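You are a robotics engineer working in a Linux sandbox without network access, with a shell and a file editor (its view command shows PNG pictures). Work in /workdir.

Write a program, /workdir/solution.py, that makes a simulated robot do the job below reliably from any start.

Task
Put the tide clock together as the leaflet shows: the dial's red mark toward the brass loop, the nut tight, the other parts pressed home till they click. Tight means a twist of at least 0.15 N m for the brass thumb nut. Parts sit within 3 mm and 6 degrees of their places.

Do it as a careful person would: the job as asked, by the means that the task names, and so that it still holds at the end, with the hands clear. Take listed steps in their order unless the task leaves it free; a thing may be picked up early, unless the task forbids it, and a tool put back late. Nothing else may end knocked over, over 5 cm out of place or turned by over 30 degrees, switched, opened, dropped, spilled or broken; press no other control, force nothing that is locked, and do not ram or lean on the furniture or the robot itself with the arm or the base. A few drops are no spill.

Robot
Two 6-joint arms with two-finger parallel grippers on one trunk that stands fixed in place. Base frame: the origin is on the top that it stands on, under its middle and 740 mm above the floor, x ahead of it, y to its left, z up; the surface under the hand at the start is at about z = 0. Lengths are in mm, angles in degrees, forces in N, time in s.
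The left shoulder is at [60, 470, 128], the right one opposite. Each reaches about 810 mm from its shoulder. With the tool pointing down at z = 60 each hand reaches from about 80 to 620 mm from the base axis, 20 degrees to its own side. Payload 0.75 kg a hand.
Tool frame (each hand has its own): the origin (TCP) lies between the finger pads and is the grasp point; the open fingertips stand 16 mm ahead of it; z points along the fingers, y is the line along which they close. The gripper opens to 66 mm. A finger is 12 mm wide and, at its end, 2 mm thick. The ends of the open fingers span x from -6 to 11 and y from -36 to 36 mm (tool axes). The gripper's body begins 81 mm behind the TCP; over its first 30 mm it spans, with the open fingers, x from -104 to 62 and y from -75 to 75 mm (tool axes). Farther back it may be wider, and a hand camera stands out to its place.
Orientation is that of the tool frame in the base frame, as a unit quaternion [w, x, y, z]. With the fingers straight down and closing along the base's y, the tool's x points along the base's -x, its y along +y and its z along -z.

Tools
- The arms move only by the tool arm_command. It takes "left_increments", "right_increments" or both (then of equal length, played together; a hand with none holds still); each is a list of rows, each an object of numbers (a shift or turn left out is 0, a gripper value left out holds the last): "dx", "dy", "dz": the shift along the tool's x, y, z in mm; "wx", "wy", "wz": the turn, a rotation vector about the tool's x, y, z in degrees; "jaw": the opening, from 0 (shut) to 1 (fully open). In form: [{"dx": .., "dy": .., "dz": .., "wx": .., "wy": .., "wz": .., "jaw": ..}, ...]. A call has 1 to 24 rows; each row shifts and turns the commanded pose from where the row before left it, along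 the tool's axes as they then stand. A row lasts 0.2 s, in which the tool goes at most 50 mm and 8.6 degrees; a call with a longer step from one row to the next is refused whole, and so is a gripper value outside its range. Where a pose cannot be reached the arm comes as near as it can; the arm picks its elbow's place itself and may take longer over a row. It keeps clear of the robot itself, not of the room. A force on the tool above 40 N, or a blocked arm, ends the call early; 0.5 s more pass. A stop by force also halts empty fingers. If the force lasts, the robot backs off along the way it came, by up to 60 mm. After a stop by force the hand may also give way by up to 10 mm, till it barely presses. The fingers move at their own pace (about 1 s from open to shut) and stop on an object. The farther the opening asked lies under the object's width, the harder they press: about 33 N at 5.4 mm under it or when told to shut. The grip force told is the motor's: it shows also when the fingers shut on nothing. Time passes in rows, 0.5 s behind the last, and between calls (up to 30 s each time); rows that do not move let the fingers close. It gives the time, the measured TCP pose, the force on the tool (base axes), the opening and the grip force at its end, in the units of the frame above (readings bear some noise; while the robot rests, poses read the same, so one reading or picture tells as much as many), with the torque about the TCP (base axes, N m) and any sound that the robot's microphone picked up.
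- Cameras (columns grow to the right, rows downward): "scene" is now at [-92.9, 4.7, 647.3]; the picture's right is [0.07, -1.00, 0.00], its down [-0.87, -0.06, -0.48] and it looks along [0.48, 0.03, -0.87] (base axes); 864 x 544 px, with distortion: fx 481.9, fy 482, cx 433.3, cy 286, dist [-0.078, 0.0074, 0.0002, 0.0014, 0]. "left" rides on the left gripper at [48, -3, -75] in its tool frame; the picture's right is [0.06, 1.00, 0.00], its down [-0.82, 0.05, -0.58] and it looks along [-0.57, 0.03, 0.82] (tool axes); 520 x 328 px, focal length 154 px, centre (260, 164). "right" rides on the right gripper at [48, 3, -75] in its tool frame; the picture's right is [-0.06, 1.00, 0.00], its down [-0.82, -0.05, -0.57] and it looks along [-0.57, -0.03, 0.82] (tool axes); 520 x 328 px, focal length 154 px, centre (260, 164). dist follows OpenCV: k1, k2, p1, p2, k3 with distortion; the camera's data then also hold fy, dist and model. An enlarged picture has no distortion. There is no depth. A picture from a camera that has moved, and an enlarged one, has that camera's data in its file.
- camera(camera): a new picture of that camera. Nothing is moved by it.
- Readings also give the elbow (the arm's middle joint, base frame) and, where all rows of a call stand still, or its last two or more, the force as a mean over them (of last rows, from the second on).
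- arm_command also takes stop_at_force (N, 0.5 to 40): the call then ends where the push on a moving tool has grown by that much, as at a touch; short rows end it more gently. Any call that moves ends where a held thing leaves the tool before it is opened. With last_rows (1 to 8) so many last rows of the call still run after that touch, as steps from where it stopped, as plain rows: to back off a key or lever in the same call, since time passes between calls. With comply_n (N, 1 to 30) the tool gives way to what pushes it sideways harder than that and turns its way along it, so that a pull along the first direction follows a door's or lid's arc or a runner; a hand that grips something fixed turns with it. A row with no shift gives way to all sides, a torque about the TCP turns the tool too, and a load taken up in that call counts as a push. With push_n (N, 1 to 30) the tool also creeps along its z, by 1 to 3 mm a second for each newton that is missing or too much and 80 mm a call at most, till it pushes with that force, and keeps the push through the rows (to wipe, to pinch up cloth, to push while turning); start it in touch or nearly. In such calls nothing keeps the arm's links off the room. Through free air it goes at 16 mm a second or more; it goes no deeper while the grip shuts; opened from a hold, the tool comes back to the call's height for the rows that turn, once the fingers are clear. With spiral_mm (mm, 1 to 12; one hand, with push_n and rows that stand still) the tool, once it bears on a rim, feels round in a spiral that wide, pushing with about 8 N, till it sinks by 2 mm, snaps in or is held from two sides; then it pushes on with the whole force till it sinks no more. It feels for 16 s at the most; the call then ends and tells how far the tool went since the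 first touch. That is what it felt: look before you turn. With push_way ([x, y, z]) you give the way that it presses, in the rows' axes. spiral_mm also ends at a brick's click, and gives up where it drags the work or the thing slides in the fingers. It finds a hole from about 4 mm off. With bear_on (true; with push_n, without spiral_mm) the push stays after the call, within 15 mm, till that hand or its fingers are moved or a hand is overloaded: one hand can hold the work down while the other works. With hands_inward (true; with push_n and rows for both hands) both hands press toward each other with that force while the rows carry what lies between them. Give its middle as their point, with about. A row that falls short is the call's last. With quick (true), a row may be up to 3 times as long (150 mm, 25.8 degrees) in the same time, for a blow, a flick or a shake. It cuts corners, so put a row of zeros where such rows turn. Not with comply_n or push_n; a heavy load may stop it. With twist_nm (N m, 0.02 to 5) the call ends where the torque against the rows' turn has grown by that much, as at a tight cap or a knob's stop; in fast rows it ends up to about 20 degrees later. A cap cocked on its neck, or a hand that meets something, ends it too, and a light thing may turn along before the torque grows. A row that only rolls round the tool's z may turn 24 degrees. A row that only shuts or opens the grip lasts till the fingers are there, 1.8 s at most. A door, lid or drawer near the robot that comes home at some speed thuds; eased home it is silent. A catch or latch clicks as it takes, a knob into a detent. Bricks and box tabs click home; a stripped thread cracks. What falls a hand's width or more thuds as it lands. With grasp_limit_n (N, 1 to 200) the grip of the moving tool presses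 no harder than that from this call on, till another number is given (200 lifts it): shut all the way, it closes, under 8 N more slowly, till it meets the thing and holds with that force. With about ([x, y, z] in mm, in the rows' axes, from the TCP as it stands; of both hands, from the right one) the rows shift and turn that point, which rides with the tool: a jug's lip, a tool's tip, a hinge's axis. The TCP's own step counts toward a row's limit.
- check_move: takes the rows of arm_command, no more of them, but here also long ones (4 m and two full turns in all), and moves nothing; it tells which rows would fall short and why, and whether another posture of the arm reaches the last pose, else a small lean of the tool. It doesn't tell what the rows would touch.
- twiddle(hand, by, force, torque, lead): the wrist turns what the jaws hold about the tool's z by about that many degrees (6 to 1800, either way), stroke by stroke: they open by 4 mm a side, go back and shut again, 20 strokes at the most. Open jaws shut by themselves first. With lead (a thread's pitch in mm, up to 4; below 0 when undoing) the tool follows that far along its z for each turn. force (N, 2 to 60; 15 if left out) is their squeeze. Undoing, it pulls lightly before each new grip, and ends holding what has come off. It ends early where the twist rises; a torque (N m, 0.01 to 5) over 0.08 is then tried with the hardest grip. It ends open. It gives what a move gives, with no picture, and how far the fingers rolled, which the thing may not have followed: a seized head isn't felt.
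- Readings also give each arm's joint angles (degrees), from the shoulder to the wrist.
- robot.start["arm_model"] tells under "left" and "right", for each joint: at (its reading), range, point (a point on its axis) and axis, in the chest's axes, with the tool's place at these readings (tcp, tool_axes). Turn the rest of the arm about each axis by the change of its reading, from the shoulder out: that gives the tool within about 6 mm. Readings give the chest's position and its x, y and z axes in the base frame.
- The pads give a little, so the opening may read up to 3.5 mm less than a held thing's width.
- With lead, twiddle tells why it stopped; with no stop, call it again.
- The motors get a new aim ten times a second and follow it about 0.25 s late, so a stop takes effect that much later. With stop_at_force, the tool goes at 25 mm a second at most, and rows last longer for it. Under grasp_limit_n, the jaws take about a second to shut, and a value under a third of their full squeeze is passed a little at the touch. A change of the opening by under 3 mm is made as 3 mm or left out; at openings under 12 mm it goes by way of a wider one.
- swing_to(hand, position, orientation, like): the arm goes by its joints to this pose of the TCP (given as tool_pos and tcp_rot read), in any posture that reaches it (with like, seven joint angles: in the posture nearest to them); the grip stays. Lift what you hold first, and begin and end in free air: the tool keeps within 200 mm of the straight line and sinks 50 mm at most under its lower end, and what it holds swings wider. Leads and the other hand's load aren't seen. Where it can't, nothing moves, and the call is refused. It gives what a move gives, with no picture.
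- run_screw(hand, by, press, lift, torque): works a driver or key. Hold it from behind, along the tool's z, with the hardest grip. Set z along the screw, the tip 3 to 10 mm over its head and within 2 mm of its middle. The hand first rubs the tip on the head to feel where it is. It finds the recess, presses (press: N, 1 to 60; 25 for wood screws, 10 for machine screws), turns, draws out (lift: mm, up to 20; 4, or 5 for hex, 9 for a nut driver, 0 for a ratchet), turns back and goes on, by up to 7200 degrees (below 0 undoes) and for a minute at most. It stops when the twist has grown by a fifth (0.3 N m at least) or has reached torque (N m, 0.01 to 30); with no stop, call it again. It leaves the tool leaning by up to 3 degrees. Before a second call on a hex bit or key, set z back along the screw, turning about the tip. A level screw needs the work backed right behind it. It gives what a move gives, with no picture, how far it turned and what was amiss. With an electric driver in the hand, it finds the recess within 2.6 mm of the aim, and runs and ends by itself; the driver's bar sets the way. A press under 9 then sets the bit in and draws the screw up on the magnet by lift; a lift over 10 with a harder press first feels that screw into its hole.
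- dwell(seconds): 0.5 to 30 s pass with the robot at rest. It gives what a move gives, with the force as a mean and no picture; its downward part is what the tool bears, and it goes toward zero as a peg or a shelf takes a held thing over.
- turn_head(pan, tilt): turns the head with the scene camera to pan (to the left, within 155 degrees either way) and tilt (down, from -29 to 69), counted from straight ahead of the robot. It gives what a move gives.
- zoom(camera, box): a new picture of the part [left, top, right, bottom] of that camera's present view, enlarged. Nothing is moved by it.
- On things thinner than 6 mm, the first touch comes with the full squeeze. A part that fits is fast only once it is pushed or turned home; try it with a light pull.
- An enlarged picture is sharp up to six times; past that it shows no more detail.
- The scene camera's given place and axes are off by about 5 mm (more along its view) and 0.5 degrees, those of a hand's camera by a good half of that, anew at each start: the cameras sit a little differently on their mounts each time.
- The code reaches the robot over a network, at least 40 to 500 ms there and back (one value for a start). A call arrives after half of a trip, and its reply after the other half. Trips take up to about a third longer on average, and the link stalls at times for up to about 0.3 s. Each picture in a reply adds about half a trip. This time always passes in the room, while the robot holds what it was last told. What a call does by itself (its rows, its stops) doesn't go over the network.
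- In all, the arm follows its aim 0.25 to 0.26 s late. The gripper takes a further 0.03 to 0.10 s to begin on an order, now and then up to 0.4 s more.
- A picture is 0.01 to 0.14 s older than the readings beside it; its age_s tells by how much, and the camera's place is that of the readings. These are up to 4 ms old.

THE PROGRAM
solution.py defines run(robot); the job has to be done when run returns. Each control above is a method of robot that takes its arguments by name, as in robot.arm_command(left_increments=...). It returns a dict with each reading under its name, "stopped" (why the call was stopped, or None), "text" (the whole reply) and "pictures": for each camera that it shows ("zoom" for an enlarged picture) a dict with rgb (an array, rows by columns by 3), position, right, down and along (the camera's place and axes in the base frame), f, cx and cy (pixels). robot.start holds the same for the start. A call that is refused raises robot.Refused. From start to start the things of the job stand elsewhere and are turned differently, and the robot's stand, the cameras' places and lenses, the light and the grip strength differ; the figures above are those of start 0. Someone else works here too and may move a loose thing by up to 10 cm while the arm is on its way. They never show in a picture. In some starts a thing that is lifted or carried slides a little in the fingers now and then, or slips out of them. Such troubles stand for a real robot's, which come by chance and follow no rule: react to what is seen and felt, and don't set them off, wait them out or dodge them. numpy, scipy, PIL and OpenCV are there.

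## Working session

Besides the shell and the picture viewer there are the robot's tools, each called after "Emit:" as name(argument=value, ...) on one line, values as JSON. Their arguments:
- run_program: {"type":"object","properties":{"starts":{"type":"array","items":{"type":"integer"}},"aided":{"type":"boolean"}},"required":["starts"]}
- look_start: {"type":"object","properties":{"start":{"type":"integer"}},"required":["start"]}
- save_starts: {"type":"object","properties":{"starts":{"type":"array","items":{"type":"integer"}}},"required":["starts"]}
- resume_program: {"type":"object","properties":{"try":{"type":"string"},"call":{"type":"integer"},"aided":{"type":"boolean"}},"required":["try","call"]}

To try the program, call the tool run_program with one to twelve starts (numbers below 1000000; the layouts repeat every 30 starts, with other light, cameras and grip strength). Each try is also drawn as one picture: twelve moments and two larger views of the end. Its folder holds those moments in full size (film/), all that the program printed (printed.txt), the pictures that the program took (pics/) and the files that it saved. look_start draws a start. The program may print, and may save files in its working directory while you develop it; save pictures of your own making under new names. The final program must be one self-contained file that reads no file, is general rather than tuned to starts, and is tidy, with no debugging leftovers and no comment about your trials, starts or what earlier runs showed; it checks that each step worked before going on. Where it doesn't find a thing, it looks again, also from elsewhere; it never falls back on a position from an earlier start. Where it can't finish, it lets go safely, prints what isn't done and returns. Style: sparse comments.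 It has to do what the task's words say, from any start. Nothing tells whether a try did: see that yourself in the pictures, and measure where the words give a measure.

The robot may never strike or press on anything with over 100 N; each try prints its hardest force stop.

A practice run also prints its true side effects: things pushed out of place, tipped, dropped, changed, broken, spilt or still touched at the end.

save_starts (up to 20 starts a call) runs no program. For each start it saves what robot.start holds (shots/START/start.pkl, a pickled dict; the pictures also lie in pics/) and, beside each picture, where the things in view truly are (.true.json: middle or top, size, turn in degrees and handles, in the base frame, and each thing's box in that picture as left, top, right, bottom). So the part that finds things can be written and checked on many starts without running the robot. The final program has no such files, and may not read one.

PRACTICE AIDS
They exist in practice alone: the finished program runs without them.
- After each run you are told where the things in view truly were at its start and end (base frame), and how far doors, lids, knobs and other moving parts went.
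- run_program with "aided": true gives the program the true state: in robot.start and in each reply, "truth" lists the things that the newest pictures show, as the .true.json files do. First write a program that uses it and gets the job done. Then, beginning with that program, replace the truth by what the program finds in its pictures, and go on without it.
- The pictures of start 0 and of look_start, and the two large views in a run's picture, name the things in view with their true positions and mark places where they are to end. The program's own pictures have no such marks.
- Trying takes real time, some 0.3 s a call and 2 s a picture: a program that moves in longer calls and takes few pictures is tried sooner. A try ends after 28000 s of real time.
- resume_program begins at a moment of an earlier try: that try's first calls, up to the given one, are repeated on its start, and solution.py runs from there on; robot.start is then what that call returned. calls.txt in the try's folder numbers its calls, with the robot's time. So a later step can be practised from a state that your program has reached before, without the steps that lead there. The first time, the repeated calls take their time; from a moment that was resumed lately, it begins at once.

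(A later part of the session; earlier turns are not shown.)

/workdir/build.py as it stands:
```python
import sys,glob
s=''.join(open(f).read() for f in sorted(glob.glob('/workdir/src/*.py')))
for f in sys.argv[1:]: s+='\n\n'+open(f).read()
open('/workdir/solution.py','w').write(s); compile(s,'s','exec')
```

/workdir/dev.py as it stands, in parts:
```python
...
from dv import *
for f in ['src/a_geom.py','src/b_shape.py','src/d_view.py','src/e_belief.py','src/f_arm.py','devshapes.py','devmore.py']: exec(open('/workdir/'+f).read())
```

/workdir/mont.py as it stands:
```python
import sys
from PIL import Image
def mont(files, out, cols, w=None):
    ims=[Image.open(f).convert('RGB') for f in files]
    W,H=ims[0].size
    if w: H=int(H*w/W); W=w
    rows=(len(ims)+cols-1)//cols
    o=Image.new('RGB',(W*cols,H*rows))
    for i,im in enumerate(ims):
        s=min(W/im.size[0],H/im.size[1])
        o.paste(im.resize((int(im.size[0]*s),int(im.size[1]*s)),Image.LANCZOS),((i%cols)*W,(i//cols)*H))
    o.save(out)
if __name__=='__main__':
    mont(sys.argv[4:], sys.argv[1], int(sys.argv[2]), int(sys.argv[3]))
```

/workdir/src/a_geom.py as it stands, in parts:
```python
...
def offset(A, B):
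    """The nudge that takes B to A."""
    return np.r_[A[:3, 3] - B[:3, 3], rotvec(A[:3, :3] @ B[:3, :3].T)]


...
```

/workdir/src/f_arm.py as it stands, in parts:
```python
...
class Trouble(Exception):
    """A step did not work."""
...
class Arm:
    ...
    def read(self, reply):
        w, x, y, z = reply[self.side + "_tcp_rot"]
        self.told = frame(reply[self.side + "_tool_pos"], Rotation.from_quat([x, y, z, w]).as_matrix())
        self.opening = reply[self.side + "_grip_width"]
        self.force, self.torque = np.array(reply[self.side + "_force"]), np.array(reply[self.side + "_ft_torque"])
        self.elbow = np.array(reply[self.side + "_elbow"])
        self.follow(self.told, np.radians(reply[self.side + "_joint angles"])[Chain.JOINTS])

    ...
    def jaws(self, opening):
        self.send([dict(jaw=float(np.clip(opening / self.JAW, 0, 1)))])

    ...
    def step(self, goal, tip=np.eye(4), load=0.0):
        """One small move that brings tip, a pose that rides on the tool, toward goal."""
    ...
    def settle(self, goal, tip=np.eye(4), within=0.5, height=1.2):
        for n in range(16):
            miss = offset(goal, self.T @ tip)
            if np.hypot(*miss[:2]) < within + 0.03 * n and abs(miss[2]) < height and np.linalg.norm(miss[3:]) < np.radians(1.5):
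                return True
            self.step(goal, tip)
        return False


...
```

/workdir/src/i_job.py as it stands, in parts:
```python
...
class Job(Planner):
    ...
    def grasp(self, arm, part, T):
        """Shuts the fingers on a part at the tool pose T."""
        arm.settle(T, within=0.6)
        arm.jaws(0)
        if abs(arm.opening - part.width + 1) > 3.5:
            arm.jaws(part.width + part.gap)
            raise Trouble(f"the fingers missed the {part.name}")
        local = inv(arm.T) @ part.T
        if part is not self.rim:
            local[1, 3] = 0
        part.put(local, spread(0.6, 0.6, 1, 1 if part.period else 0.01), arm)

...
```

```bash
cd /workdir && cut -c1-220 runs/027_start3/printed.txt | head -170
```

```text
  ## survey scene  case call 6 t 8
    look 1 scene case sup 0.98 mark 1.00 n 396 chi 3 [4.9 0.7 -6.9 | -0.1 0.3 -0.0] at [333.5  80.2  -6.9] -80.9  TRUE [333.  87.   0.] -81.0 0
    look 2 scene case sup 0.96 mark 1.00 n 396 chi 1 [-0.0 -0.0 -6.9 | -0.1 0.3 -0.0] at [333.5  80.2  -6.9] -80.9  TRUE [333.  87.   0.] -81.0 0
  ## survey scene  dial call 8 t 8
    look 3 scene dial sup 1.00 mark 1.00 n 226 chi 2 [-0.8 -0.1 0.1 | -0.0 -0.0 -2.6] at [382.8 385.3   0.1] 22.1  TRUE [380. 390.   0.] 22.0 0
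    look 4 scene dial sup 1.00 mark 1.00 n 226 chi 0 [0.1 0.1 -0.1 | -0.0 -0.0 -0.0] at [383.  385.4  -0.1] 22.1  TRUE [380. 390.   0.] 22.0 0
  ## survey scene  rim call 10 t 8
    look 5 scene rim sup 0.99 mark 0.99 n 180 chi 0 [-0.9 0.6 0.2 | -0.0 0.0 0.0] at [ 343.  -168.4    0.2] 0.0  TRUE [ 341. -163.    0.] -84.0 0
    look 6 scene rim sup 0.99 mark 0.99 n 180 chi 0 [0.1 -0.1 0.1 | -0.0 0.0 0.0] at [ 343.1 -168.4    0.1] 0.0  TRUE [ 341. -163.    0.] -84.0 0
  ## survey scene  movement call 12 t 8
    look 7 scene movement sup 0.75 mark 0.61 n 106 chi 3 [0.7 -0.2 -0.1 | -0.0 0.0 0.5] at [289.4 237.2  -0.1] 40.0  TRUE [286. 242.   0.] -140.0 0
    look 8 scene movement sup 0.30 mark 0.04 n 105 chi 1 [-0.4 -0.2 -0.0 | 0.0 -0.0 3.1] at [ 228.9 -396.9   -0. ] 89.9 BAD TRUE [286. 242.   0.] -140.0 0
    look 9 scene movement sup 0.14 mark 0.07 n 106 chi 1 [-3.2 0.9 -0.0 | -0.0 0.0 -1.3] at [536.3  66.9  -0. ] 46.1 BAD TRUE [286. 242.   0.] -140.0 0
    look 10 scene movement sup 0.22 mark 0.00 n 106 chi 0 [0.8 1.3 -0.0 | -0.0 -0.0 -0.1] at [ 217.4 -361.9   -0. ] -0.1 BAD TRUE [286. 242.   0.] -140.0 0
    look 11 scene movement sup 0.30 mark 0.04 n 105 chi 1 [-0.2 1.1 -0.1 | 0.0 -0.0 3.1] at [ 229.  -396.9   -0.1] 89.9 BAD TRUE [286. 242.   0.] -140.0 0
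    look 12 scene movement sup 0.73 mark 0.46 n 106 chi 3 [0.0 -0.1 -0.1 | -0.0 0.0 0.0] at [289.4 237.1  -0.1] 40.0  TRUE [286. 242.   0.] -140.0 0
  ## survey scene  cell call 18 t 8
    look 13 scene cell sup 0.96 mark 0.92 n 82 chi 5 [-1.4 0.1 -0.1 | -0.0 0.0 -0.5] at [121.6 184.8   6.9] -149.4  TRUE [119. 189.   0.] -149.0 0
    look 14 scene cell sup 0.98 mark 0.92 n 82 chi 5 [-0.1 -0.1 -0.1 | -0.0 0.0 -0.1] at [121.5 184.7   6.9] -149.4  TRUE [119. 189.   0.] -149.0 0
  ## survey scene  hand call 20 t 8
    look 15 scene hand sup 0.95 mark 0.95 n 96 chi 3 [0.2 -0.1 -0.1 | 0.0 -0.0 -1.1] at [ 168.8 -195.2   -0.1] 85.4  TRUE [ 167. -190.    0.] 86.0 0
    look 16 scene hand sup 0.95 mark 0.95 n 96 chi 3 [-0.1 -0.0 -0.1 | 0.0 -0.0 -0.0] at [ 168.7 -195.2   -0.1] 85.4  TRUE [ 167. -190.    0.] 86.0 0
  ## survey scene  nut call 22 t 8
    look 17 scene nut sup 0.88 mark 0.88 n 104 chi 2 [0.2 -0.5 0.1 | 0.0 0.0 0.0] at [100.9  -7.2   0.1] 0.0  TRUE [99. -3.  0.] -82.0 0
    look 18 scene nut sup 0.83 mark 0.83 n 104 chi 2 [0.1 -0.0 0.1 | 0.0 0.0 -0.0] at [100.9  -7.2   0.1] 0.0  TRUE [99. -3.  0.] -82.0 0
===== cell
CHECKPOINT cell call 24
  ## locate case call 25 t 8
    look 19 scene case sup 0.97 mark 1.00 n 396 chi 0 [0.0 0.1 0.1 | 0.0 -0.0 0.0] at [335.9  81.6   0.1] -80.9  TRUE [333.  87.   0.] -81.0 0
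  ## locate cell call 26 t 8
    look 20 scene cell sup 0.98 mark 0.92 n 82 chi 5 [0.0 0.0 -0.1 | -0.0 0.0 -0.0] at [121.6 184.8   6.9] -149.5  TRUE [119. 189.   0.] -149.0 0
  ## bring cell call 27 t 8
    plan cell [122. 185.] -> [386.  89.] cost 0.5 left lean 0 twists [68, 14] span 490
  ## pick left cell  call 27 t 8
  ## gauge left case call 27 t 8
    look 21 left case sup 0.95 mark 0.97 n 369 chi 3 [-0.3 -2.0 1.5 | -0.6 -1.7 0.1] at [335.7  79.5   1.5] -80.8  TRUE [333.  87.   0.] -81.0 0
    look 22 left case sup 0.94 mark 1.00 n 363 chi 5 [0.6 -1.2 0.6 | -0.4 -0.5 0.1] at [334.8  81.3   0.6] -80.7  TRUE [333.  87.   0.] -81.0 0
    look 23 left case sup 0.92 mark 0.00 n 288 chi 0 [-0.1 0.0 0.1 | -0.1 -0.0 0.0] at [333.9  82.6   0.1] -80.9  TRUE [333.  87.   0.] -81.0 0
    look 24 left cell sup 0.96 mark 0.92 n 82 chi 2 [-1.5 -2.2 0.3 | -0.1 0.1 -0.0] at [118.  183.5   7.3] -149.4  TRUE [119. 189.   0.] -149.0 0
    look 25 left cell sup 0.94 mark 0.79 n 70 chi 3 [0.0 -0.3 0.0 | 0.0 0.0 -0.2] at [118.5 185.1   7. ] -149.4  TRUE [119. 189.   0.] -149.0 0
      step 42 l [-1.0 -0.2 -1.4 | 0.3 -0.1 0.2] z 19.4 F [-0.3 -0.2  1.1]
      step 43 l [0.7 0.4 0.8 | 0.3 -0.0 0.2] z 19.5 F [-0.3  1.8  0.5]
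      step 44 l [0.6 0.0 0.5 | 0.3 -0.0 0.2] z 19.2 F [0.3 1.5 0.8]
    grasp cell 12.7 [0.5 0.4 0.3 | 0.6 0.0 0.1]
    look 26 left cell sup 0.98 mark 1.00 n 59 chi 10 [1.9 1.1 0.7 | 0.1 -0.2 0.2] at [112.1 201.8  35. ] -149.0  TRUE [112. 205.  25.] -149.0 123
    held [2.1 0.0 -0.6 | -0.0 0.2 -0.3] w 12.7
  ## insert left cell call 47 t 56
  ## approach left cell call 47 t 56
    look 27 left case sup 0.87 mark 1.00 n 215 chi 2 [-0.7 -0.6 0.1 | -0.1 0.1 -0.1] at [332.5  82.3   0.2] -80.8  TRUE [333.  87.   0.] -81.0 0
    look 28 left cell sup 0.97 mark 0.90 n 59 chi 3 [0.2 0.1 -0.2 | 0.3 0.0 -0.0] at [381.3  91.3  76.3] -81.1  TRUE [381.  95.  67.] -81.0 140
    held [0.0 0.1 0.2 | -0.0 0.3 0.1] w 12.7
    look 29 left case sup 0.91 mark 0.94 n 169 chi 1 [0.1 -0.1 0.3 | -0.0 0.0 -0.0] at [333.2  82.5   0.3] -80.9  TRUE [333.  87.   0.] -81.0 0
    look 30 left cell sup 0.93 mark 0.82 n 60 chi 3 [-0.0 0.1 0.3 | -0.5 -0.1 -0.2] at [383.5  89.3  37.9] -81.0  TRUE [383.  93.  28.] -81.0 141
    held [0.1 0.1 -0.2 | -0.0 -0.6 0.1] w 12.7
      step 56 l [-0.0 0.4 0.8 | -0.2 -0.0 0.1] z 33.4 F [-1.4  1.7 -0.3]
      step 57 l [0.2 -1.1 2.0 | -0.5 -0.2 0.1] z 32.8 F [ 1.5 -0.3  1. ]
      step 58 l [-0.9 0.6 -1.1 | -0.0 0.3 0.1] z 29.3 F [-0.5 -0.6  1.1]
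      step 59 l [-0.9 0.6 1.7 | 0.2 0.3 -0.1] z 28.5 F [-1.7  2.6  2.7]
      step 60 l [0.4 0.4 0.1 | 0.1 0.2 -0.1] z 26.0 F [-1.1  1.6  3.2]
      step 61 l [0.8 0.4 2.0 | 0.0 0.3 -0.1] z 25.5 F [-1.   2.7  5.9]
      step 62 l [1.1 0.2 2.0 | -0.1 0.1 -0.0] z 25.0 F [-1.9  3.   7.5]
      step 63 l [1.2 0.3 2.5 | -0.1 0.1 -0.0] z 25.0 F [-1.   3.5  7. ]
      step 64 l [1.2 0.2 2.4 | -0.1 0.1 -0.0] z 24.9 F [-0.7  3.3  7.2]
      step 65 l [0.1 0.1 0.5 | 0.2 0.0 -0.1] z 35.4 F [-1.5  3.6  9.6] load 5
      step 66 l [0.3 -0.1 0.5 | 0.1 0.1 -0.1] z 35.2 F [-0.6  2.6 13.9] load 10
      step 67 l [0.3 -0.1 0.7 | 0.1 0.1 -0.1] z 35.2 F [-0.2 -0.1 19.4] load 14
      step 68 l [0.2 -0.2 0.6 | 0.1 0.1 -0.1] z 35.1 F [ 0.4  0.  23.7] load 18
      step 69 l [0.2 -0.2 0.6 | 0.1 0.3 -0.1] z 35.0 F [ 0.6  0.2 24.3] load 21
  ## release left cell call 70 t 86
  ## withdraw left cell call 71 t 87
    look 31 left case sup 0.91 mark 1.00 n 257 chi 2 [-1.4 1.1 0.0 | 0.0 -0.0 0.1] at [331.8  83.7   0. ] -80.8  TRUE [332.  88.   0.] -81.0 0
    look 32 left cell sup 0.94 mark 1.00 n 80 chi 15 [-0.9 0.1 1.8 | -0.7 -0.1 4.6] at [382.4  91.9  26.5] -76.2  TRUE [382.  96.  19.] -76.0 87
  ## locate case call 79 t 98
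    look 33 scene case sup 0.95 mark 1.00 n 376 chi 0 [0.0 0.1 0.1 | 0.0 -0.0 0.1] at [331.9  83.7   0.1] -80.7  TRUE [332.  88.   0.] -81.0 0
  ## locate cell call 80 t 98
    look 34 scene cell sup 0.79 mark 0.62 n 82 chi 3 [0.0 0.1 0.3 | -0.5 -0.1 0.0] at [382.5  92.2  26.8] -76.1  TRUE [382.  96.  19.] -76.0 87
  ## bring cell call 81 t 98
    plan cell [382.  92.] -> [382.  92.] cost 16.8 left lean 10 twists [7, 11] span 520
    plan cell [382.  92.] -> [158.   2.] cost 15.4 left lean 0 twists [-169, 34] span 494
    plan cell [382.  92.] -> [140.  50.] cost 15.5 left lean 0 twists [-169, -63] span 462
    plan cell [382.  92.] -> [185.  72.] cost 15.4 left lean 0 twists [-169, -57] span 452
    plan cell [382.  92.] -> [268. -50.] cost 15.5 left lean 0 twists [-169, 65] span 563
    plan cell [382.  92.] -> [140. 100.] cost 15.4 left lean 0 twists [-169, 54] span 390
    plan cell [382.  92.] -> [ 140. -110.] cost 16.4 left lean 0 twists [-169, 112] span 576
  ## pick left cell  call 81 t 98
    look 35 left cell sup 0.90 mark 0.81 n 81 chi 3 [-0.1 -0.4 -0.2 | -0.2 -0.0 -0.1] at [382.3  91.7  26.5] -76.1  TRUE [382.  96.  19.] -76.0 87
    look 36 left cell sup 0.83 mark 0.50 n 69 chi 2 [-0.2 -0.0 -0.2 | -0.1 -0.0 0.0] at [382.2  92.   26.5] -76.1  TRUE [382.  96.  19.] -76.0 87
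      step 88 l [-1.5 -2.7 7.4 | 0.0 0.1 0.0] z 40.9 F [-5.7  2.5  8.7]
      step 89 l [-3.0 -3.4 6.6 | -0.1 0.0 -0.2] z 38.1 F [-4.5 -0.6  8.2]
      step 90 l [-3.2 -3.7 5.8 | -0.2 -0.0 -0.3] z 37.3 F [-4.6  0.7  7.7]
      step 91 l [-3.3 -4.5 4.6 | -0.2 -0.0 -0.3] z 36.1 F [-4.3 -0.1  9.1]
      step 92 l [-3.4 -4.9 4.3 | -0.3 -0.0 -0.4] z 35.8 F [-3.2 -2.4  8.7]
      step 93 l [-3.5 -4.9 4.3 | -0.1 -0.0 -0.5] z 35.8 F [-5.2  2.8  5.7]
      step 94 l [-3.5 -5.0 4.4 | -0.1 0.1 -0.3] z 35.9 F [-4.1  0.5  5.3]
      step 95 l [-3.2 -5.7 4.5 | -0.2 0.2 -0.4] z 36.0 F [-4.1 -1.1  3.7]
      step 96 l [-3.1 -5.4 4.3 | -0.6 -0.2 -0.7] z 35.8 F [-3.2 -4.3  6.5]
      step 97 l [-3.3 -5.4 4.1 | -0.6 -0.2 -0.8] z 35.6 F [-3.  -2.2 11.1]
      step 98 l [-3.3 -5.4 4.0 | -0.5 -0.3 -0.6] z 35.5 F [-2.6 -4.5 12.3]
      step 99 l [-3.3 -5.5 3.9 | -0.5 -0.4 -0.7] z 35.4 F [-3.3 -4.   9.4]
      step 100 l [-3.5 -5.3 3.7 | -0.5 -0.4 -0.7] z 35.2 F [-2.4 -5.4  9.4]
      step 101 l [-5.1 -4.3 1.7 | -0.3 -0.0 -0.9] z 33.2 F [-1.5 -4.2  8.7]
      step 102 l [-4.9 -4.3 1.6 | -0.2 -0.2 -0.9] z 33.2 F [-3.8 -2.9 10.5]
      step 103 l [-4.8 -4.3 1.6 | -0.2 -0.2 -0.8] z 33.2 F [-4.5 -1.1  9.7]
      step 104 l [-4.8 -4.3 1.6 | -0.2 -0.2 -0.8] z 33.2 F [-3.6 -2.9  7.8]
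    >> 105 arm_command stopped in row 1 (left hand): the held thing left the tool; the commanded pose is now the measured one
    grasp cell 0.0 [-6.2 -4.2 2.0 | -0.2 0.2 -0.7]
cell: stopped in row 1 (left hand): the held thing left the tool; the commanded pose is now the measured one
  ## locate case call 109 t 140
    look 37 scene case sup 0.17 mark 0.06 n 376 chi 1 [0.0 0.0 0.0 | 0.0 0.0 0.0] at [331.9  83.7   0. ] -80.8 BAD TRUE [336.  87.   0.] -79.0 0
    look 38 scene case sup 0.96 mark 1.00 n 376 chi 1 [4.0 0.2 0.0 | 0.0 0.0 1.8] at [335.9  83.9   0. ] -79.0  TRUE [336.  87.   0.] -79.0 0
  ## locate cell call 111 t 140
    look 39 scene cell sup 0.38 mark 0.27 n 82 chi 5 [-0.3 -0.3 -0.2 | -0.1 0.0 -0.0] at [385.9  93.6  26.4] -74.4 BAD TRUE [385.  97.  10.] -76.0 124
    look 40 scene cell sup 0.87 mark 0.65 n 76 chi 4 [-2.1 -0.5 -2.2 | 6.9 1.7 -2.4] at [384.   93.4  24.4] -77.9  TRUE [385.  97.  10.] -76.0 124
  ## bring cell call 113 t 140
    plan cell [384.  93.] -> [385.  94.] cost 16.8 left lean 0 twists [9, 10] span 490
    plan cell [384.  93.] -> [158.   2.] cost 16.8 left lean 0 twists [9, -3] span 506
    plan cell [384.  93.] -> [198.  32.] cost 16.8 left lean 0 twists [9, 2] span 486
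    plan cell [384.  93.] -> [140.  50.] cost 16.8 left lean 0 twists [9, -5] span 458
    plan cell [384.  93.] -> [268. -48.] cost 17.1 left lean 0 twists [9, 46] span 567
    plan cell [384.  93.] -> [180.  80.] cost 16.8 left lean 0 twists [9, 1] span 437
    plan cell [384.  93.] -> [140. 110.] cost 16.8 left lean 0 twists [9, -3] span 401
  ## pick left cell  call 113 t 140
    look 41 left cell sup 0.84 mark 0.81 n 81 chi 7 [1.2 -0.0 -2.8 | -0.2 0.1 -0.1] at [385.2  93.3  21.6] -78.0  TRUE [385.  97.  10.] -76.0 124
    look 42 left cell sup 0.83 mark 0.31 n 66 chi 28 [0.7 -0.8 1.0 | -0.1 0.1 -0.1] at [386.4  92.8  23.2] -78.1  TRUE [385.  97.  10.] -76.0 124
      step 120 l [-0.0 -0.4 9.1 | -0.2 -0.5 0.1] z 38.5 F [-4.3  2.  15. ]
      step 121 l [-0.0 -0.4 10.9 | -0.3 -0.7 0.4] z 38.3 F [-4.5  2.2 16.7]
      step 122 l [0.0 -0.4 10.8 | -0.4 -0.7 0.0] z 38.3 F [-5.8  3.5 17.3]
      step 123 l [0.1 -0.4 10.8 | -0.4 -0.7 0.0] z 38.3 F [-5.3  4.5 13.9]
      step 124 l [0.0 -0.5 10.7 | -0.4 -0.7 0.0] z 38.2 F [-5.4  5.5 14.6]
      step 125 l [0.1 -0.5 10.7 | -0.5 -0.8 -0.1] z 38.2 F [-4.6  4.7 13.9]
      step 126 l [0.2 -0.5 10.7 | -0.5 -0.8 -0.1] z 38.2 F [-5.9  5.2 13.9]
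      step 127 l [0.2 -0.6 10.7 | -0.5 -0.8 0.1] z 38.2 F [-4.8  5.2 13. ]
      step 128 l [0.5 -0.8 10.4 | -0.5 -0.8 0.1] z 37.9 F [-4.8  4.  13.2]
      step 129 l [0.5 -0.8 10.3 | -0.4 -0.7 -0.0] z 37.8 F [-6.2  6.1 13.5]
      step 130 l [0.5 -0.8 10.2 | -0.4 -0.8 -0.1] z 37.7 F [-5.2  2.1 15.1]
      step 131 l [0.5 -0.8 10.2 | -0.5 -0.7 -0.2] z 37.7 F [-4.1  2.9 14.3]
      step 132 l [0.6 -0.8 10.3 | -0.5 -0.7 -0.2] z 37.8 F [-5.8  4.8 11.7]
      step 133 l [0.6 -0.9 10.3 | -0.5 -0.8 -0.1] z 37.8 F [-5.1  2.3 11.5]
      step 134 l [0.6 -0.9 10.2 | -0.5 -0.8 0.0] z 37.7 F [-5.   5.4 15.2]
      step 135 l [0.6 -0.9 10.2 | -0.5 -0.8 -0.1] z 37.7 F [-5.4  4.  12.4]
      step 136 l [0.7 -1.0 10.2 | -0.7 -0.8 0.0] z 37.7 F [-4.1  2.7 13.9]
    >> 137 arm_command heard: snap
    grasp cell 19.9 [1.2 -2.9 9.6 | -1.0 -0.5 -0.1]
cell: the fingers missed the cell
  ## locate case call 142 t 188
    look 43 scene case sup 0.11 mark 0.17 n 376 chi 3 [0.1 -0.1 0.0 | -0.0 -0.0 -0.1] at [336.1  83.7   0. ] -79.1 BAD TRUE [338.  87.   0.] -78.0 0
    look 44 scene case sup 0.95 mark 1.00 n 378 chi 0 [2.7 -0.6 0.0 | 0.0 -0.0 0.5] at [338.7  83.2   0. ] -78.6  TRUE [338.  87.   0.] -78.0 0
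  ## locate cell call 144 t 188
    look 45 scene cell sup 0.86 mark 0.77 n 74 chi 9 [-0.6 0.1 -0.1 | -0.7 1.7 0.3] at [387.7  93.3  22.4] -77.3  TRUE [388.  97.  10.] -77.0 145
  ## bring cell call 145 t 188
    plan cell [388.  93.] -> [388.  93.] cost 16.8 left lean 0 twists [11, 10] span 492
    plan cell [388.  93.] -> [158.   2.] cost 16.8 left lean 0 twists [11, -4] span 506
    plan cell [388.  93.] -> [208.  12.] cost 16.8 left lean 0 twists [11, 2] span 508
    plan cell [388.  93.] -> [140.  50.] cost 16.8 left lean 0 twists [11, -5] span 458
    plan cell [388.  93.] -> [190.  60.] cost 16.8 left lean 0 twists [11, 2] span 459
    plan cell [388.  93.] -> [268. -48.] cost 17.1 left lean 0 twists [11, 46] span 567
    plan cell [388.  93.] -> [140. 100.] cost 16.8 left lean 0 twists [11, -4] span 410
  ## pick left cell  call 145 t 188
    look 46 left cell sup 0.89 mark 0.92 n 72 chi 7 [-0.3 0.6 -0.2 | -0.3 0.6 0.0] at [387.6  93.9  22.3] -77.3  TRUE [388.  97.  10.] -77.0 145
    look 47 left cell sup 0.86 mark 0.75 n 63 chi 12 [0.4 -0.5 -0.8 | -0.3 -0.1 -0.2] at [388.3  93.   21.6] -77.5  TRUE [388.  97.  10.] -77.0 145
      step 152 l [-0.1 -0.1 8.6 | -0.1 -0.3 -0.0] z 38.6 F [-2.7  1.6  9.7]
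      step 153 l [-0.3 -0.2 10.4 | -0.3 -0.4 0.1] z 38.4 F [-4.2  2.7 12.1]
      step 154 l [-0.3 -0.2 10.4 | -0.3 -0.4 0.1] z 38.4 F [-4.6  3.  10.7]
      step 155 l [-0.4 -0.1 10.2 | -0.2 -0.2 -0.1] z 38.2 F [-4.4  3.2 10.8]
      step 156 l [-0.4 -0.2 10.1 | -0.2 -0.3 -0.2] z 38.1 F [-4.1  1.7 11.9]
      step 157 l [-0.5 -0.2 10.0 | -0.3 -0.4 -0.2] z 38.0 F [-4.6  3.1 11.1]
      step 158 l [-0.6 -0.3 9.9 | -0.4 -0.5 -0.2] z 37.9 F [-4.2  1.2 14.4]
      step 159 l [-0.7 -0.2 9.9 | -0.4 -0.3 -0.0] z 37.9 F [-4.6  4.3  9.8]
      step 160 l [-0.6 -0.3 9.7 | -0.5 -0.6 0.1] z 37.7 F [-5.6  4.4 10.3]
      step 161 l [-1.1 -1.9 9.4 | -0.7 -0.4 -0.1] z 37.4 F [-3.8  3.4  8.3]
```

```bash
cd /workdir && mv src/h_job.py old/h_job_v0.py && python3 mont.py v/a.png 2 780 runs/027_start3/L029.jpg runs/027_start3/L030.jpg runs/027_start3/L031.jpg runs/027_start3/L032.jpg runs/027_start3/L035.jpg runs/027_start3/L036.jpg; cut -c1-200 runs/027_start10/printed.txt | sed -n 20,75p
```

```text
    look 13 scene nut sup 0.80 mark 0.80 n 104 chi 4 [0.3 0.1 -0.1 | -0.0 0.0 -0.0] at [228.2 186.5  -0.1] -0.0  TRUE [229. 187.   0.] -53.0 0
    look 14 scene nut sup 0.19 mark 0.19 n 104 chi 0 [1.2 0.2 -0.0 | 0.0 -0.0 0.0] at [ 248.  -137.5   -0. ] 0.0 BAD TRUE [229. 187.   0.] -53.0 0
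    look 15 scene nut sup 0.12 mark 0.12 n 104 chi 1 [1.1 -0.1 0.0 | -0.0 0.0 0.0] at [262.6 -96.3   0. ] 0.0 BAD TRUE [229. 187.   0.] -53.0 0
    look 16 scene nut sup 0.20 mark 0.20 n 104 chi 1 [0.9 0.9 0.0 | 0.0 -0.0 0.1] at [ 602.6 -446.6    0. ] 0.1 BAD TRUE [229. 187.   0.] -53.0 0
    look 17 scene nut sup 0.45 mark 0.45 n 60 chi 16 [-1.9 20.2 0.3 | 0.0 -0.0 0.7] at [586.6 569.1   0.3] 0.7 BAD TRUE [229. 187.   0.] -53.0 0
    look 18 scene nut sup 0.81 mark 0.81 n 104 chi 4 [-0.0 0.0 -0.0 | -0.0 0.0 0.0] at [228.2 186.5  -0. ] -0.0  TRUE [229. 187.   0.] -53.0 0
===== cell
CHECKPOINT cell call 24
  ## locate case call 25 t 7
    look 19 scene case sup 0.92 mark 0.94 n 395 chi 0 [-0.1 0.0 0.0 | -0.0 0.0 0.0] at [395.3  14.1  -0. ] -95.1  TRUE [397.  15.   0.] -95.0 0
  ## locate cell call 26 t 7
    look 20 scene cell sup 0.93 mark 0.88 n 82 chi 3 [-0.0 -0.0 -0.1 | 0.0 -0.0 -0.0] at [209.8 -36.1   6.9] 105.2  TRUE [211. -35.   0.] 105.0 0
  ## bring cell call 27 t 7
    plan cell [210. -36.] -> [446.  10.] cost 2.7 left lean 0 twists [0, -141] span 566
  ## pick left cell  call 27 t 7
  ## gauge left case call 27 t 7
    look 21 left case sup 0.96 mark 0.94 n 361 chi 1 [3.1 -1.2 1.5 | -0.4 -1.0 1.2] at [398.3  12.8   1.5] -93.8  TRUE [397.  15.   0.] -95.0 0
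    look 22 left case sup 0.93 mark 0.94 n 334 chi 1 [0.1 -0.4 0.2 | -0.1 0.1 0.1] at [394.7  14.    0.2] -94.9  TRUE [397.  15.   0.] -95.0 0
    look 23 left case sup 0.96 mark 0.97 n 315 chi 0 [-0.2 0.2 -0.1 | 0.1 0.0 -0.0] at [394.6  14.6  -0.1] -95.1  TRUE [397.  15.   0.] -95.0 0
    look 24 left cell sup 1.00 mark 1.00 n 82 chi 5 [0.5 -0.6 -0.2 | 0.1 0.1 -0.3] at [209.8 -36.6   6.7] 104.9  TRUE [211. -35.   0.] 105.0 0
    look 25 left cell sup 1.00 mark 1.00 n 74 chi 4 [-0.4 0.2 0.2 | 0.1 -0.1 -0.1] at [208.7 -36.    7.2] 105.1  TRUE [211. -35.   0.] 105.0 0
      step 41 l [-1.0 -0.9 -0.6 | -0.3 0.1 -0.0] z 20.1 F [-0.8 -0.7  0.7]
      step 42 l [-0.4 1.2 -0.3 | 0.5 -0.0 -0.0] z 18.5 F [-0.5  2.1 -0.5]
      step 43 l [-0.4 0.8 1.0 | 0.4 0.0 0.1] z 19.8 F [-0.9  3.9 -0.7]
      step 44 l [0.2 -1.7 1.1 | -0.3 0.0 0.1] z 19.8 F [-0.4  3.   1. ]
      step 45 l [-0.7 0.7 1.1 | 0.4 0.2 0.1] z 19.9 F [-0.6  0.4  1.1]
      step 46 l [0.6 -0.8 0.6 | -0.1 -0.2 -0.0] z 19.3 F [-0.2  1.4 -0.2]
      step 47 l [0.1 0.5 0.5 | 0.3 -0.0 0.1] z 19.3 F [-0.3  0.  -0.5]
    grasp cell 12.6 [-1.6 0.2 0.3 | 0.3 0.4 0.2]
    look 26 left cell sup 0.95 mark 0.93 n 64 chi 8 [-0.4 1.9 -0.1 | 1.1 0.3 -0.3] at [190.9 -37.   28.5] 105.0  TRUE [193. -37.  20.] 105.0 169
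    held [1.9 0.2 0.1 | -0.0 1.1 0.3] w 12.6
  ## insert left cell call 50 t 50
  ## approach left cell call 50 t 50
    >> 51 arm_command stopped in row 4 (left hand): the held thing left the tool; the commanded pose is now the measured one
cell: stopped in row 4 (left hand): the held thing left the tool; the commanded pose is now the measured one
  ## locate case call 55 t 58
    look 27 scene case sup 0.91 mark 0.97 n 395 chi 0 [-0.1 0.0 -0.0 | 0.0 0.0 -0.0] at [394.5  14.4   0. ] -94.9  TRUE [397.  15.   0.] -95.0 0
  ## locate cell call 56 t 58
  ## survey scene  cell call 57 t 58
    look 28 scene cell sup 0.91 mark 0.81 n 82 chi 1 [-0.5 -0.2 -0.0 | 0.0 -0.0 1.0] at [ 151.1 -102.3    7. ] -53.4  TRUE [ 154. -102.   -2.] -53.0 119
    look 29 scene cell sup 0.91 mark 0.81 n 82 chi 1 [0.1 0.0 -0.1 | 0.0 -0.0 -0.0] at [ 151.2 -102.2    6.9] -53.5  TRUE [ 154. -102.   -2.] -53.0 119
  ## bring cell call 59 t 58
    plan cell [ 151. -102.] -> [445.  10.] cost 1.9 left lean 10 twists [-32, 37] span 540
  ## pick left cell  call 59 t 58
    look 30 left cell sup 0.98 mark 1.00 n 81 chi 4 [-0.2 0.2 0.7 | -0.0 0.0 0.2] at [ 151.  -102.     7.7] -53.2  TRUE [ 154. -102.   -2.] -53.0 119
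    look 31 left cell sup 0.96 mark 1.00 n 73 chi 4 [-0.3 0.4 0.1 | 0.0 0.0 0.0] at [ 150.9 -101.8    7.1] -53.4  TRUE [ 154. -102.   -2.] -53.0 119
      step 66 l [0.1 0.2 6.3 | -0.3 -0.2 0.2] z 30.5 F [-1.2  7.3  3.4]
      step 67 l [-2.4 -2.7 8.4 | -1.3 -0.1 -0.2] z 30.6 F [-0.7  0.3 10.6]
      step 68 l [-1.9 -2.5 8.5 | -1.2 -0.3 -0.2] z 30.7 F [-0.1  0.3  8.7]
      step 69 l [-1.9 -2.5 8.6 | -1.3 -0.2 -0.3] z 30.8 F [-0.5  1.3  7.9]
      step 70 l [-1.9 -2.5 8.5 | -1.3 -0.4 -0.2] z 30.7 F [-0.8  4.8  7.6]
      step 71 l [-1.9 -2.6 8.6 | -1.3 -0.1 -0.5] z 30.8 F [-1.2  4.3  6.9]
      step 72 l [-1.6 -2.6 8.5 | -1.1 -0.2 -0.2] z 30.7 F [-1.   4.8  7.2]
      step 73 l [-1.7 -2.8 8.4 | -1.2 -0.3 -0.2] z 30.6 F [-1.  -2.5 11.3]
      step 74 l [-2.0 -3.2 8.3 | -1.3 -0.4 -0.3] z 30.5 F [ 0.  -2.7 10.4]
      step 75 l [1.1 -1.5 8.4 | -1.0 -0.2 0.1] z 30.6 F [-0.5  5.4  7.9]
```

View /workdir/v/a.png

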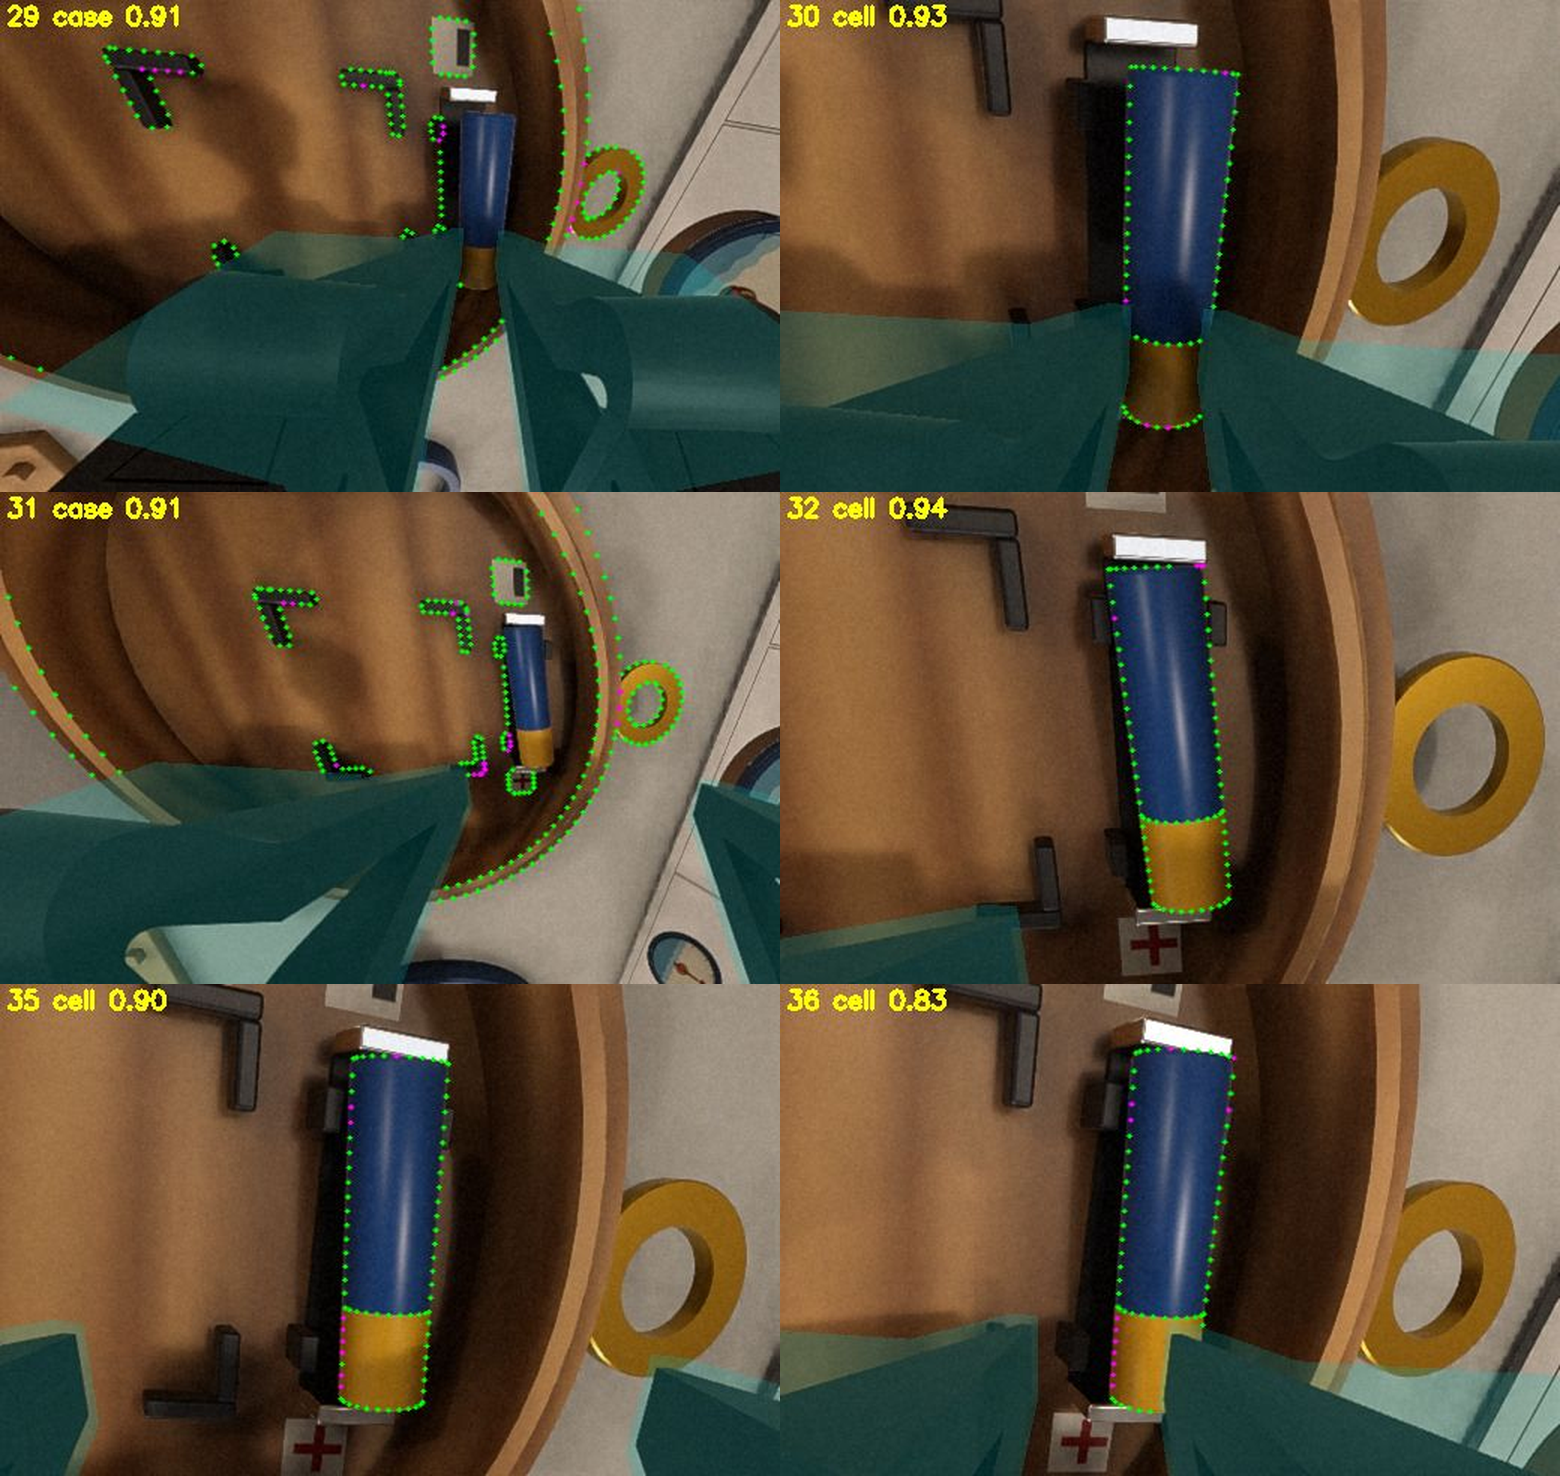

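```bash
cd /workdir && ls runs | tr '\n' ' '; echo; ls runs/016_start0 | tr '\n' ' '; cut -c1-160 runs/016_start0/printed.txt | grep -n -i -E "cell|snap|step|load" | head -70; ls runs/008_start0/pics | wc -l; ls runs/005_start0/pics | wc -l
```

```text
002_start1 003_start0 004_start0 005_start0 006_start0 006_start1 007_start0 008_start0 009_start0 009_start1 009_start2 010_start0 011_start0 012_start0 013_start0 014_start0 015_start0 016_start0 017_start0 018_start0 019_start0 020_start0 021_start0 022_start0 023_start0 024_start0 025_start0 026_start10 026_start15 027_start10 027_start3 
L001.jpg L002.jpg L003.jpg L004.jpg L005.jpg L006.jpg L007.jpg L008.jpg L009.jpg L010.jpg L011.jpg L012.jpg L013.jpg L014.jpg L015.jpg L016.jpg L017.jpg L018.jpg L019.jpg L020.jpg L021.jpg L022.jpg L023.jpg L024.jpg L025.jpg L026.jpg L027.jpg L028.jpg calls.txt ck_cell.pkl ck_movement.pkl ck_movement_done.pkl film film.png pics printed.txt solution.py 10:  look 7 left cell sup 0.98 n 81 chi 1 [-0.4 -0.3 0.6 | -0.1 0.0 -0.2] 
11:  look 8 left cell sup 0.98 n 81 chi 2 [0.1 0.0 -0.3 | -0.0 0.1 0.0] 
14:  look 9 left cell sup 0.97 n 64 chi 0 [-0.2 -0.0 0.2 | -0.3 0.9 0.1] 
16:  TRUE clock cell [201.0, 30.0, 33.0] yaw 15.0 tilt 16 [24.0, 42.0]
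18:  look 11 left cell sup 0.91 n 65 chi 1 [0.1 0.0 0.0 | 0.3 0.0 -0.0] 
20:  look 13 left cell sup 0.77 n 64 chi 3 [-0.1 -0.0 -0.1 | 0.2 0.1 -0.5] 
21:CHECKPOINT cell call 36
37:  look 14 left cell sup 0.68 n 65 chi 3 [-0.0 0.0 -0.1 | -0.4 0.1 -0.1] 
39:  TRUE clock cell [407.0, 65.0, 25.0] yaw -86.0 tilt 24 [15.0, 34.0]
40:load 5 miss [0.9 -1.2 4.6 | 0.9 1.1 -0.0] F [-3.2  4.3  6.9] w 12.6
41:  >> 58 arm_command heard: snap
42:load 10 miss [0.5 -1.0 0.5 | 1.0 1.3 -0.1] F [-2.4  2.9  9.5] w 12.6
43:load 15 miss [0.8 -1.0 -0.1 | 1.1 1.6 -0.1] F [-0.4  1.5 18.5] w 12.6
44:load 20 miss [1.2 -1.2 -3.1 | 1.0 1.6 -0.1] F [ 0.2  0.4 22.5] w 12.6
45:load 25 miss [1.3 -1.2 -3.3 | 1.0 1.8 -0.1] F [-3.   4.6 26.5] w 12.6
46:  look 15 left cell sup 0.36 n 55 chi 4 [-0.1 0.0 0.0 | 0.1 -0.0 -0.0] BAD
48:  TRUE clock cell [407.0, 65.0, 20.0] yaw -86.0 tilt 19 [11.0, 28.0]
51:  look 17 left cell sup 0.99 n 74 chi 8 [-1.0 0.5 2.1 | -1.2 -0.1 0.2] 
53:  TRUE clock cell [407.0, 65.0, 20.0] yaw -86.0 tilt 19 [11.0, 29.0]
79:load 5 miss [0.7 -0.4 0.6 | 0.7 0.6 -0.2] F [-1.7  0.6 12.5] w 52.8
80:load 10 miss [0.8 -0.4 0.4 | 0.8 0.7 -0.2] F [-3.2  3.4 17. ] w 52.8
81:  >> 104 arm_command heard: snap
82:load 15 miss [0.3 -0.1 -0.5 | 1.1 0.9 -0.2] F [-2.1  4.2 19.7] w 52.8
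83:load 20 miss [0.2 -0.1 -0.6 | 1.2 0.8 -0.3] F [-1.5 -0.1 26.8] w 52.8
84:load 25 miss [0.2 -0.1 -0.6 | 1.2 0.8 -0.3] F [-2.2  1.7 30.6] w 52.8
150
62
```

```bash
cd /workdir && python3 mont.py v/a.png 2 780 runs/027_start3/L021.jpg runs/027_start3/L022.jpg runs/027_start3/L023.jpg runs/027_start3/L040.jpg runs/027_start3/L041.jpg runs/027_start3/L046.jpg
```

```text
(no output)
```

View /workdir/v/a.png

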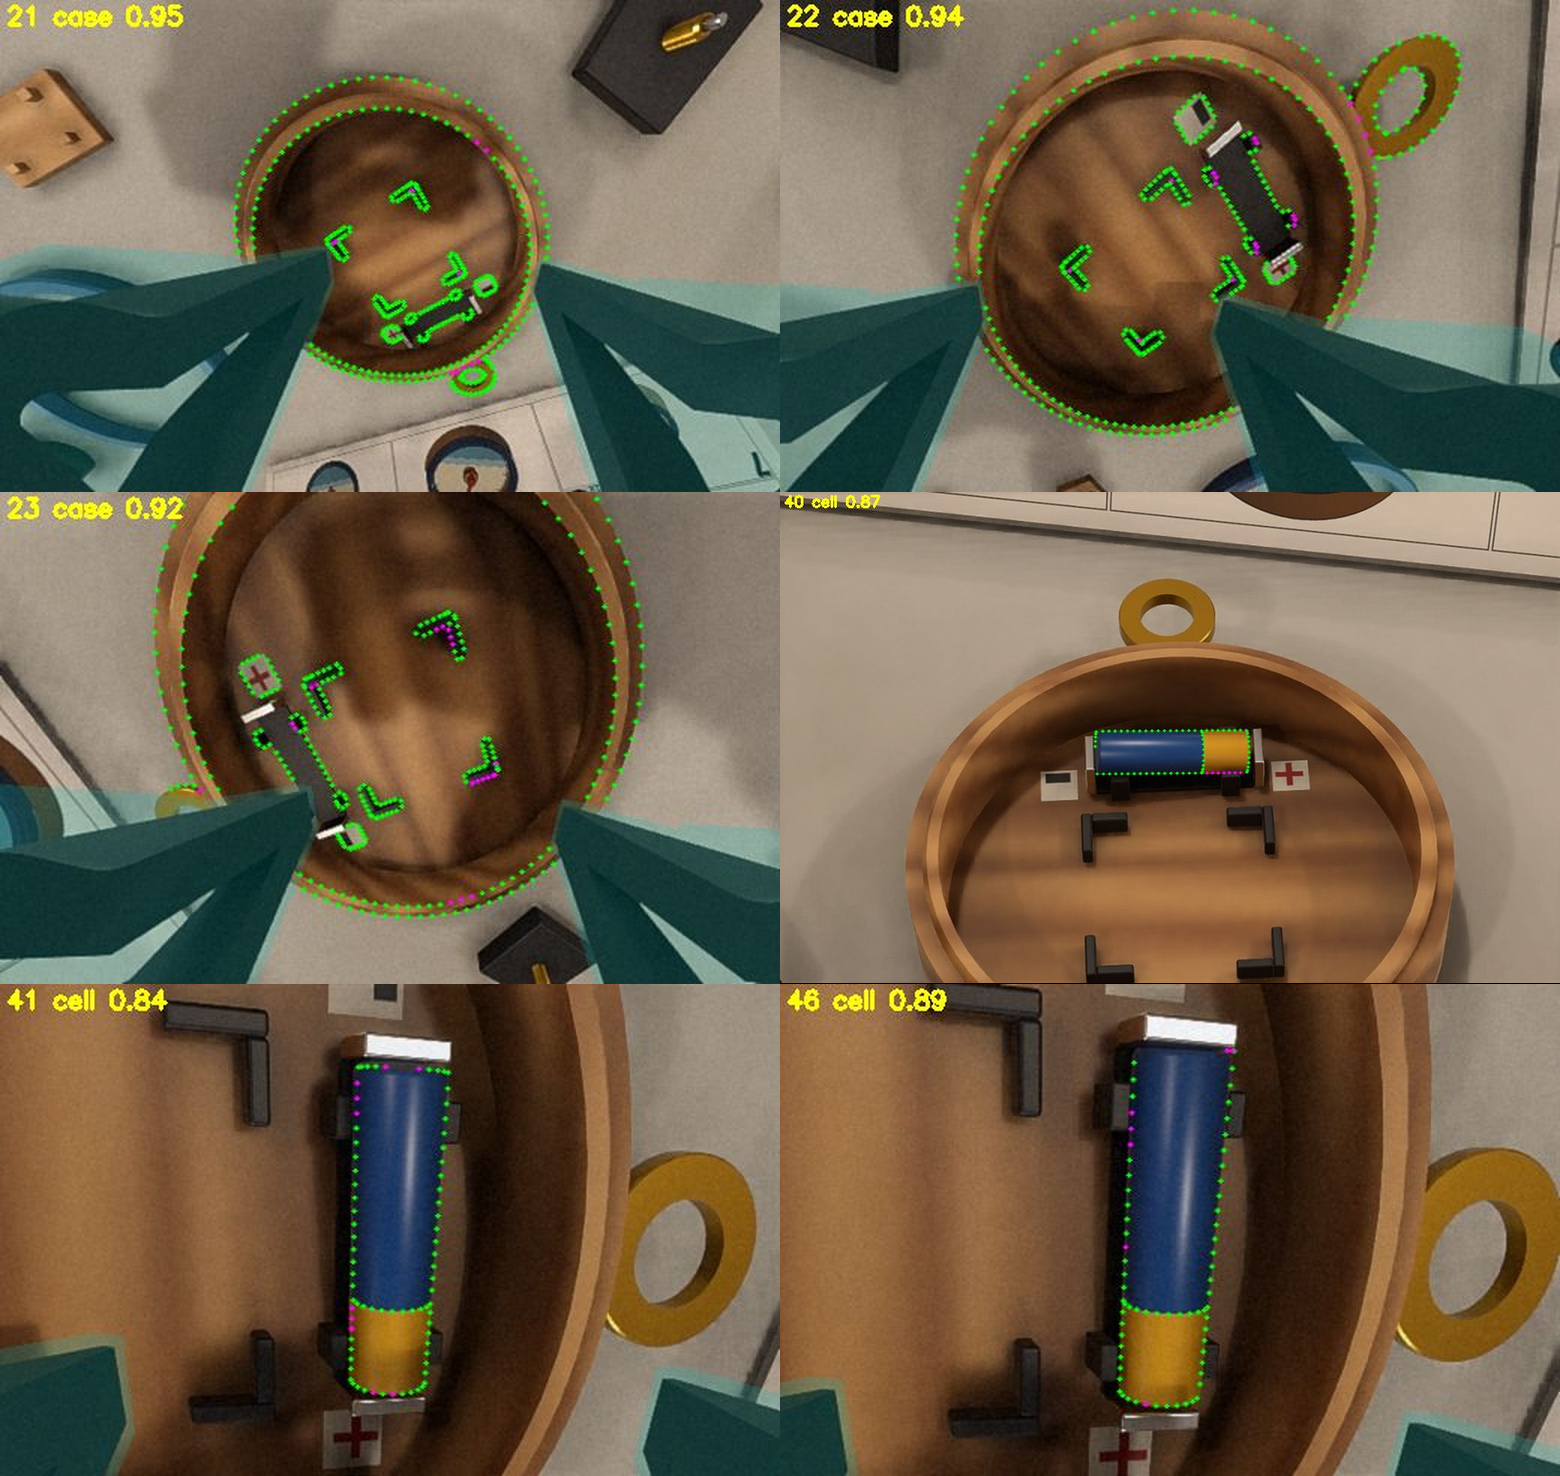

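```bash
cd /workdir && python3 - <<'E'
import re
p='src/f_arm.py'; s=open(p).read()
s=s.replace('''        for n in range(16):
            miss = offset(goal, self.T @ tip)
            if np.hypot(*miss[:2]) < within + 0.03 * n and abs(miss[2]) < height and np.linalg.norm(miss[3:]) < np.radians(1.5):
                return True
            self.step(goal, tip)
        return False
''','''        """Steps until tip is at goal; says False if it doesn't get there or comes to bear on something."""
        blocked = 0
        for n in range(16):
            miss = offset(goal, self.T @ tip)
            if np.hypot(*miss[:2]) < within + 0.03 * n and abs(miss[2]) < height and np.linalg.norm(miss[3:]) < np.radians(1.5):
                return True
            blocked = blocked + 1 if self.force[2] > 5 and miss[2] < -height else 0
            if blocked == 3:
                break
            self.step(goal, tip)
        return False
''')
open(p,'w').write(s)
p='src/i_job.py'; s=open(p).read()
s=s.replace('''        arm.settle(T, within=0.6)
        arm.jaws(0)
''','''        if not arm.settle(T, within=0.6) and np.linalg.norm(offset(T, arm.T)[:3]) > 2.5:
            raise Trouble(f"the fingers don't get round the {part.name}")
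        arm.jaws(0)
''')
open(p,'w').write(s)
E
python3 build.py dbg.py
```

```text
(no output)
```

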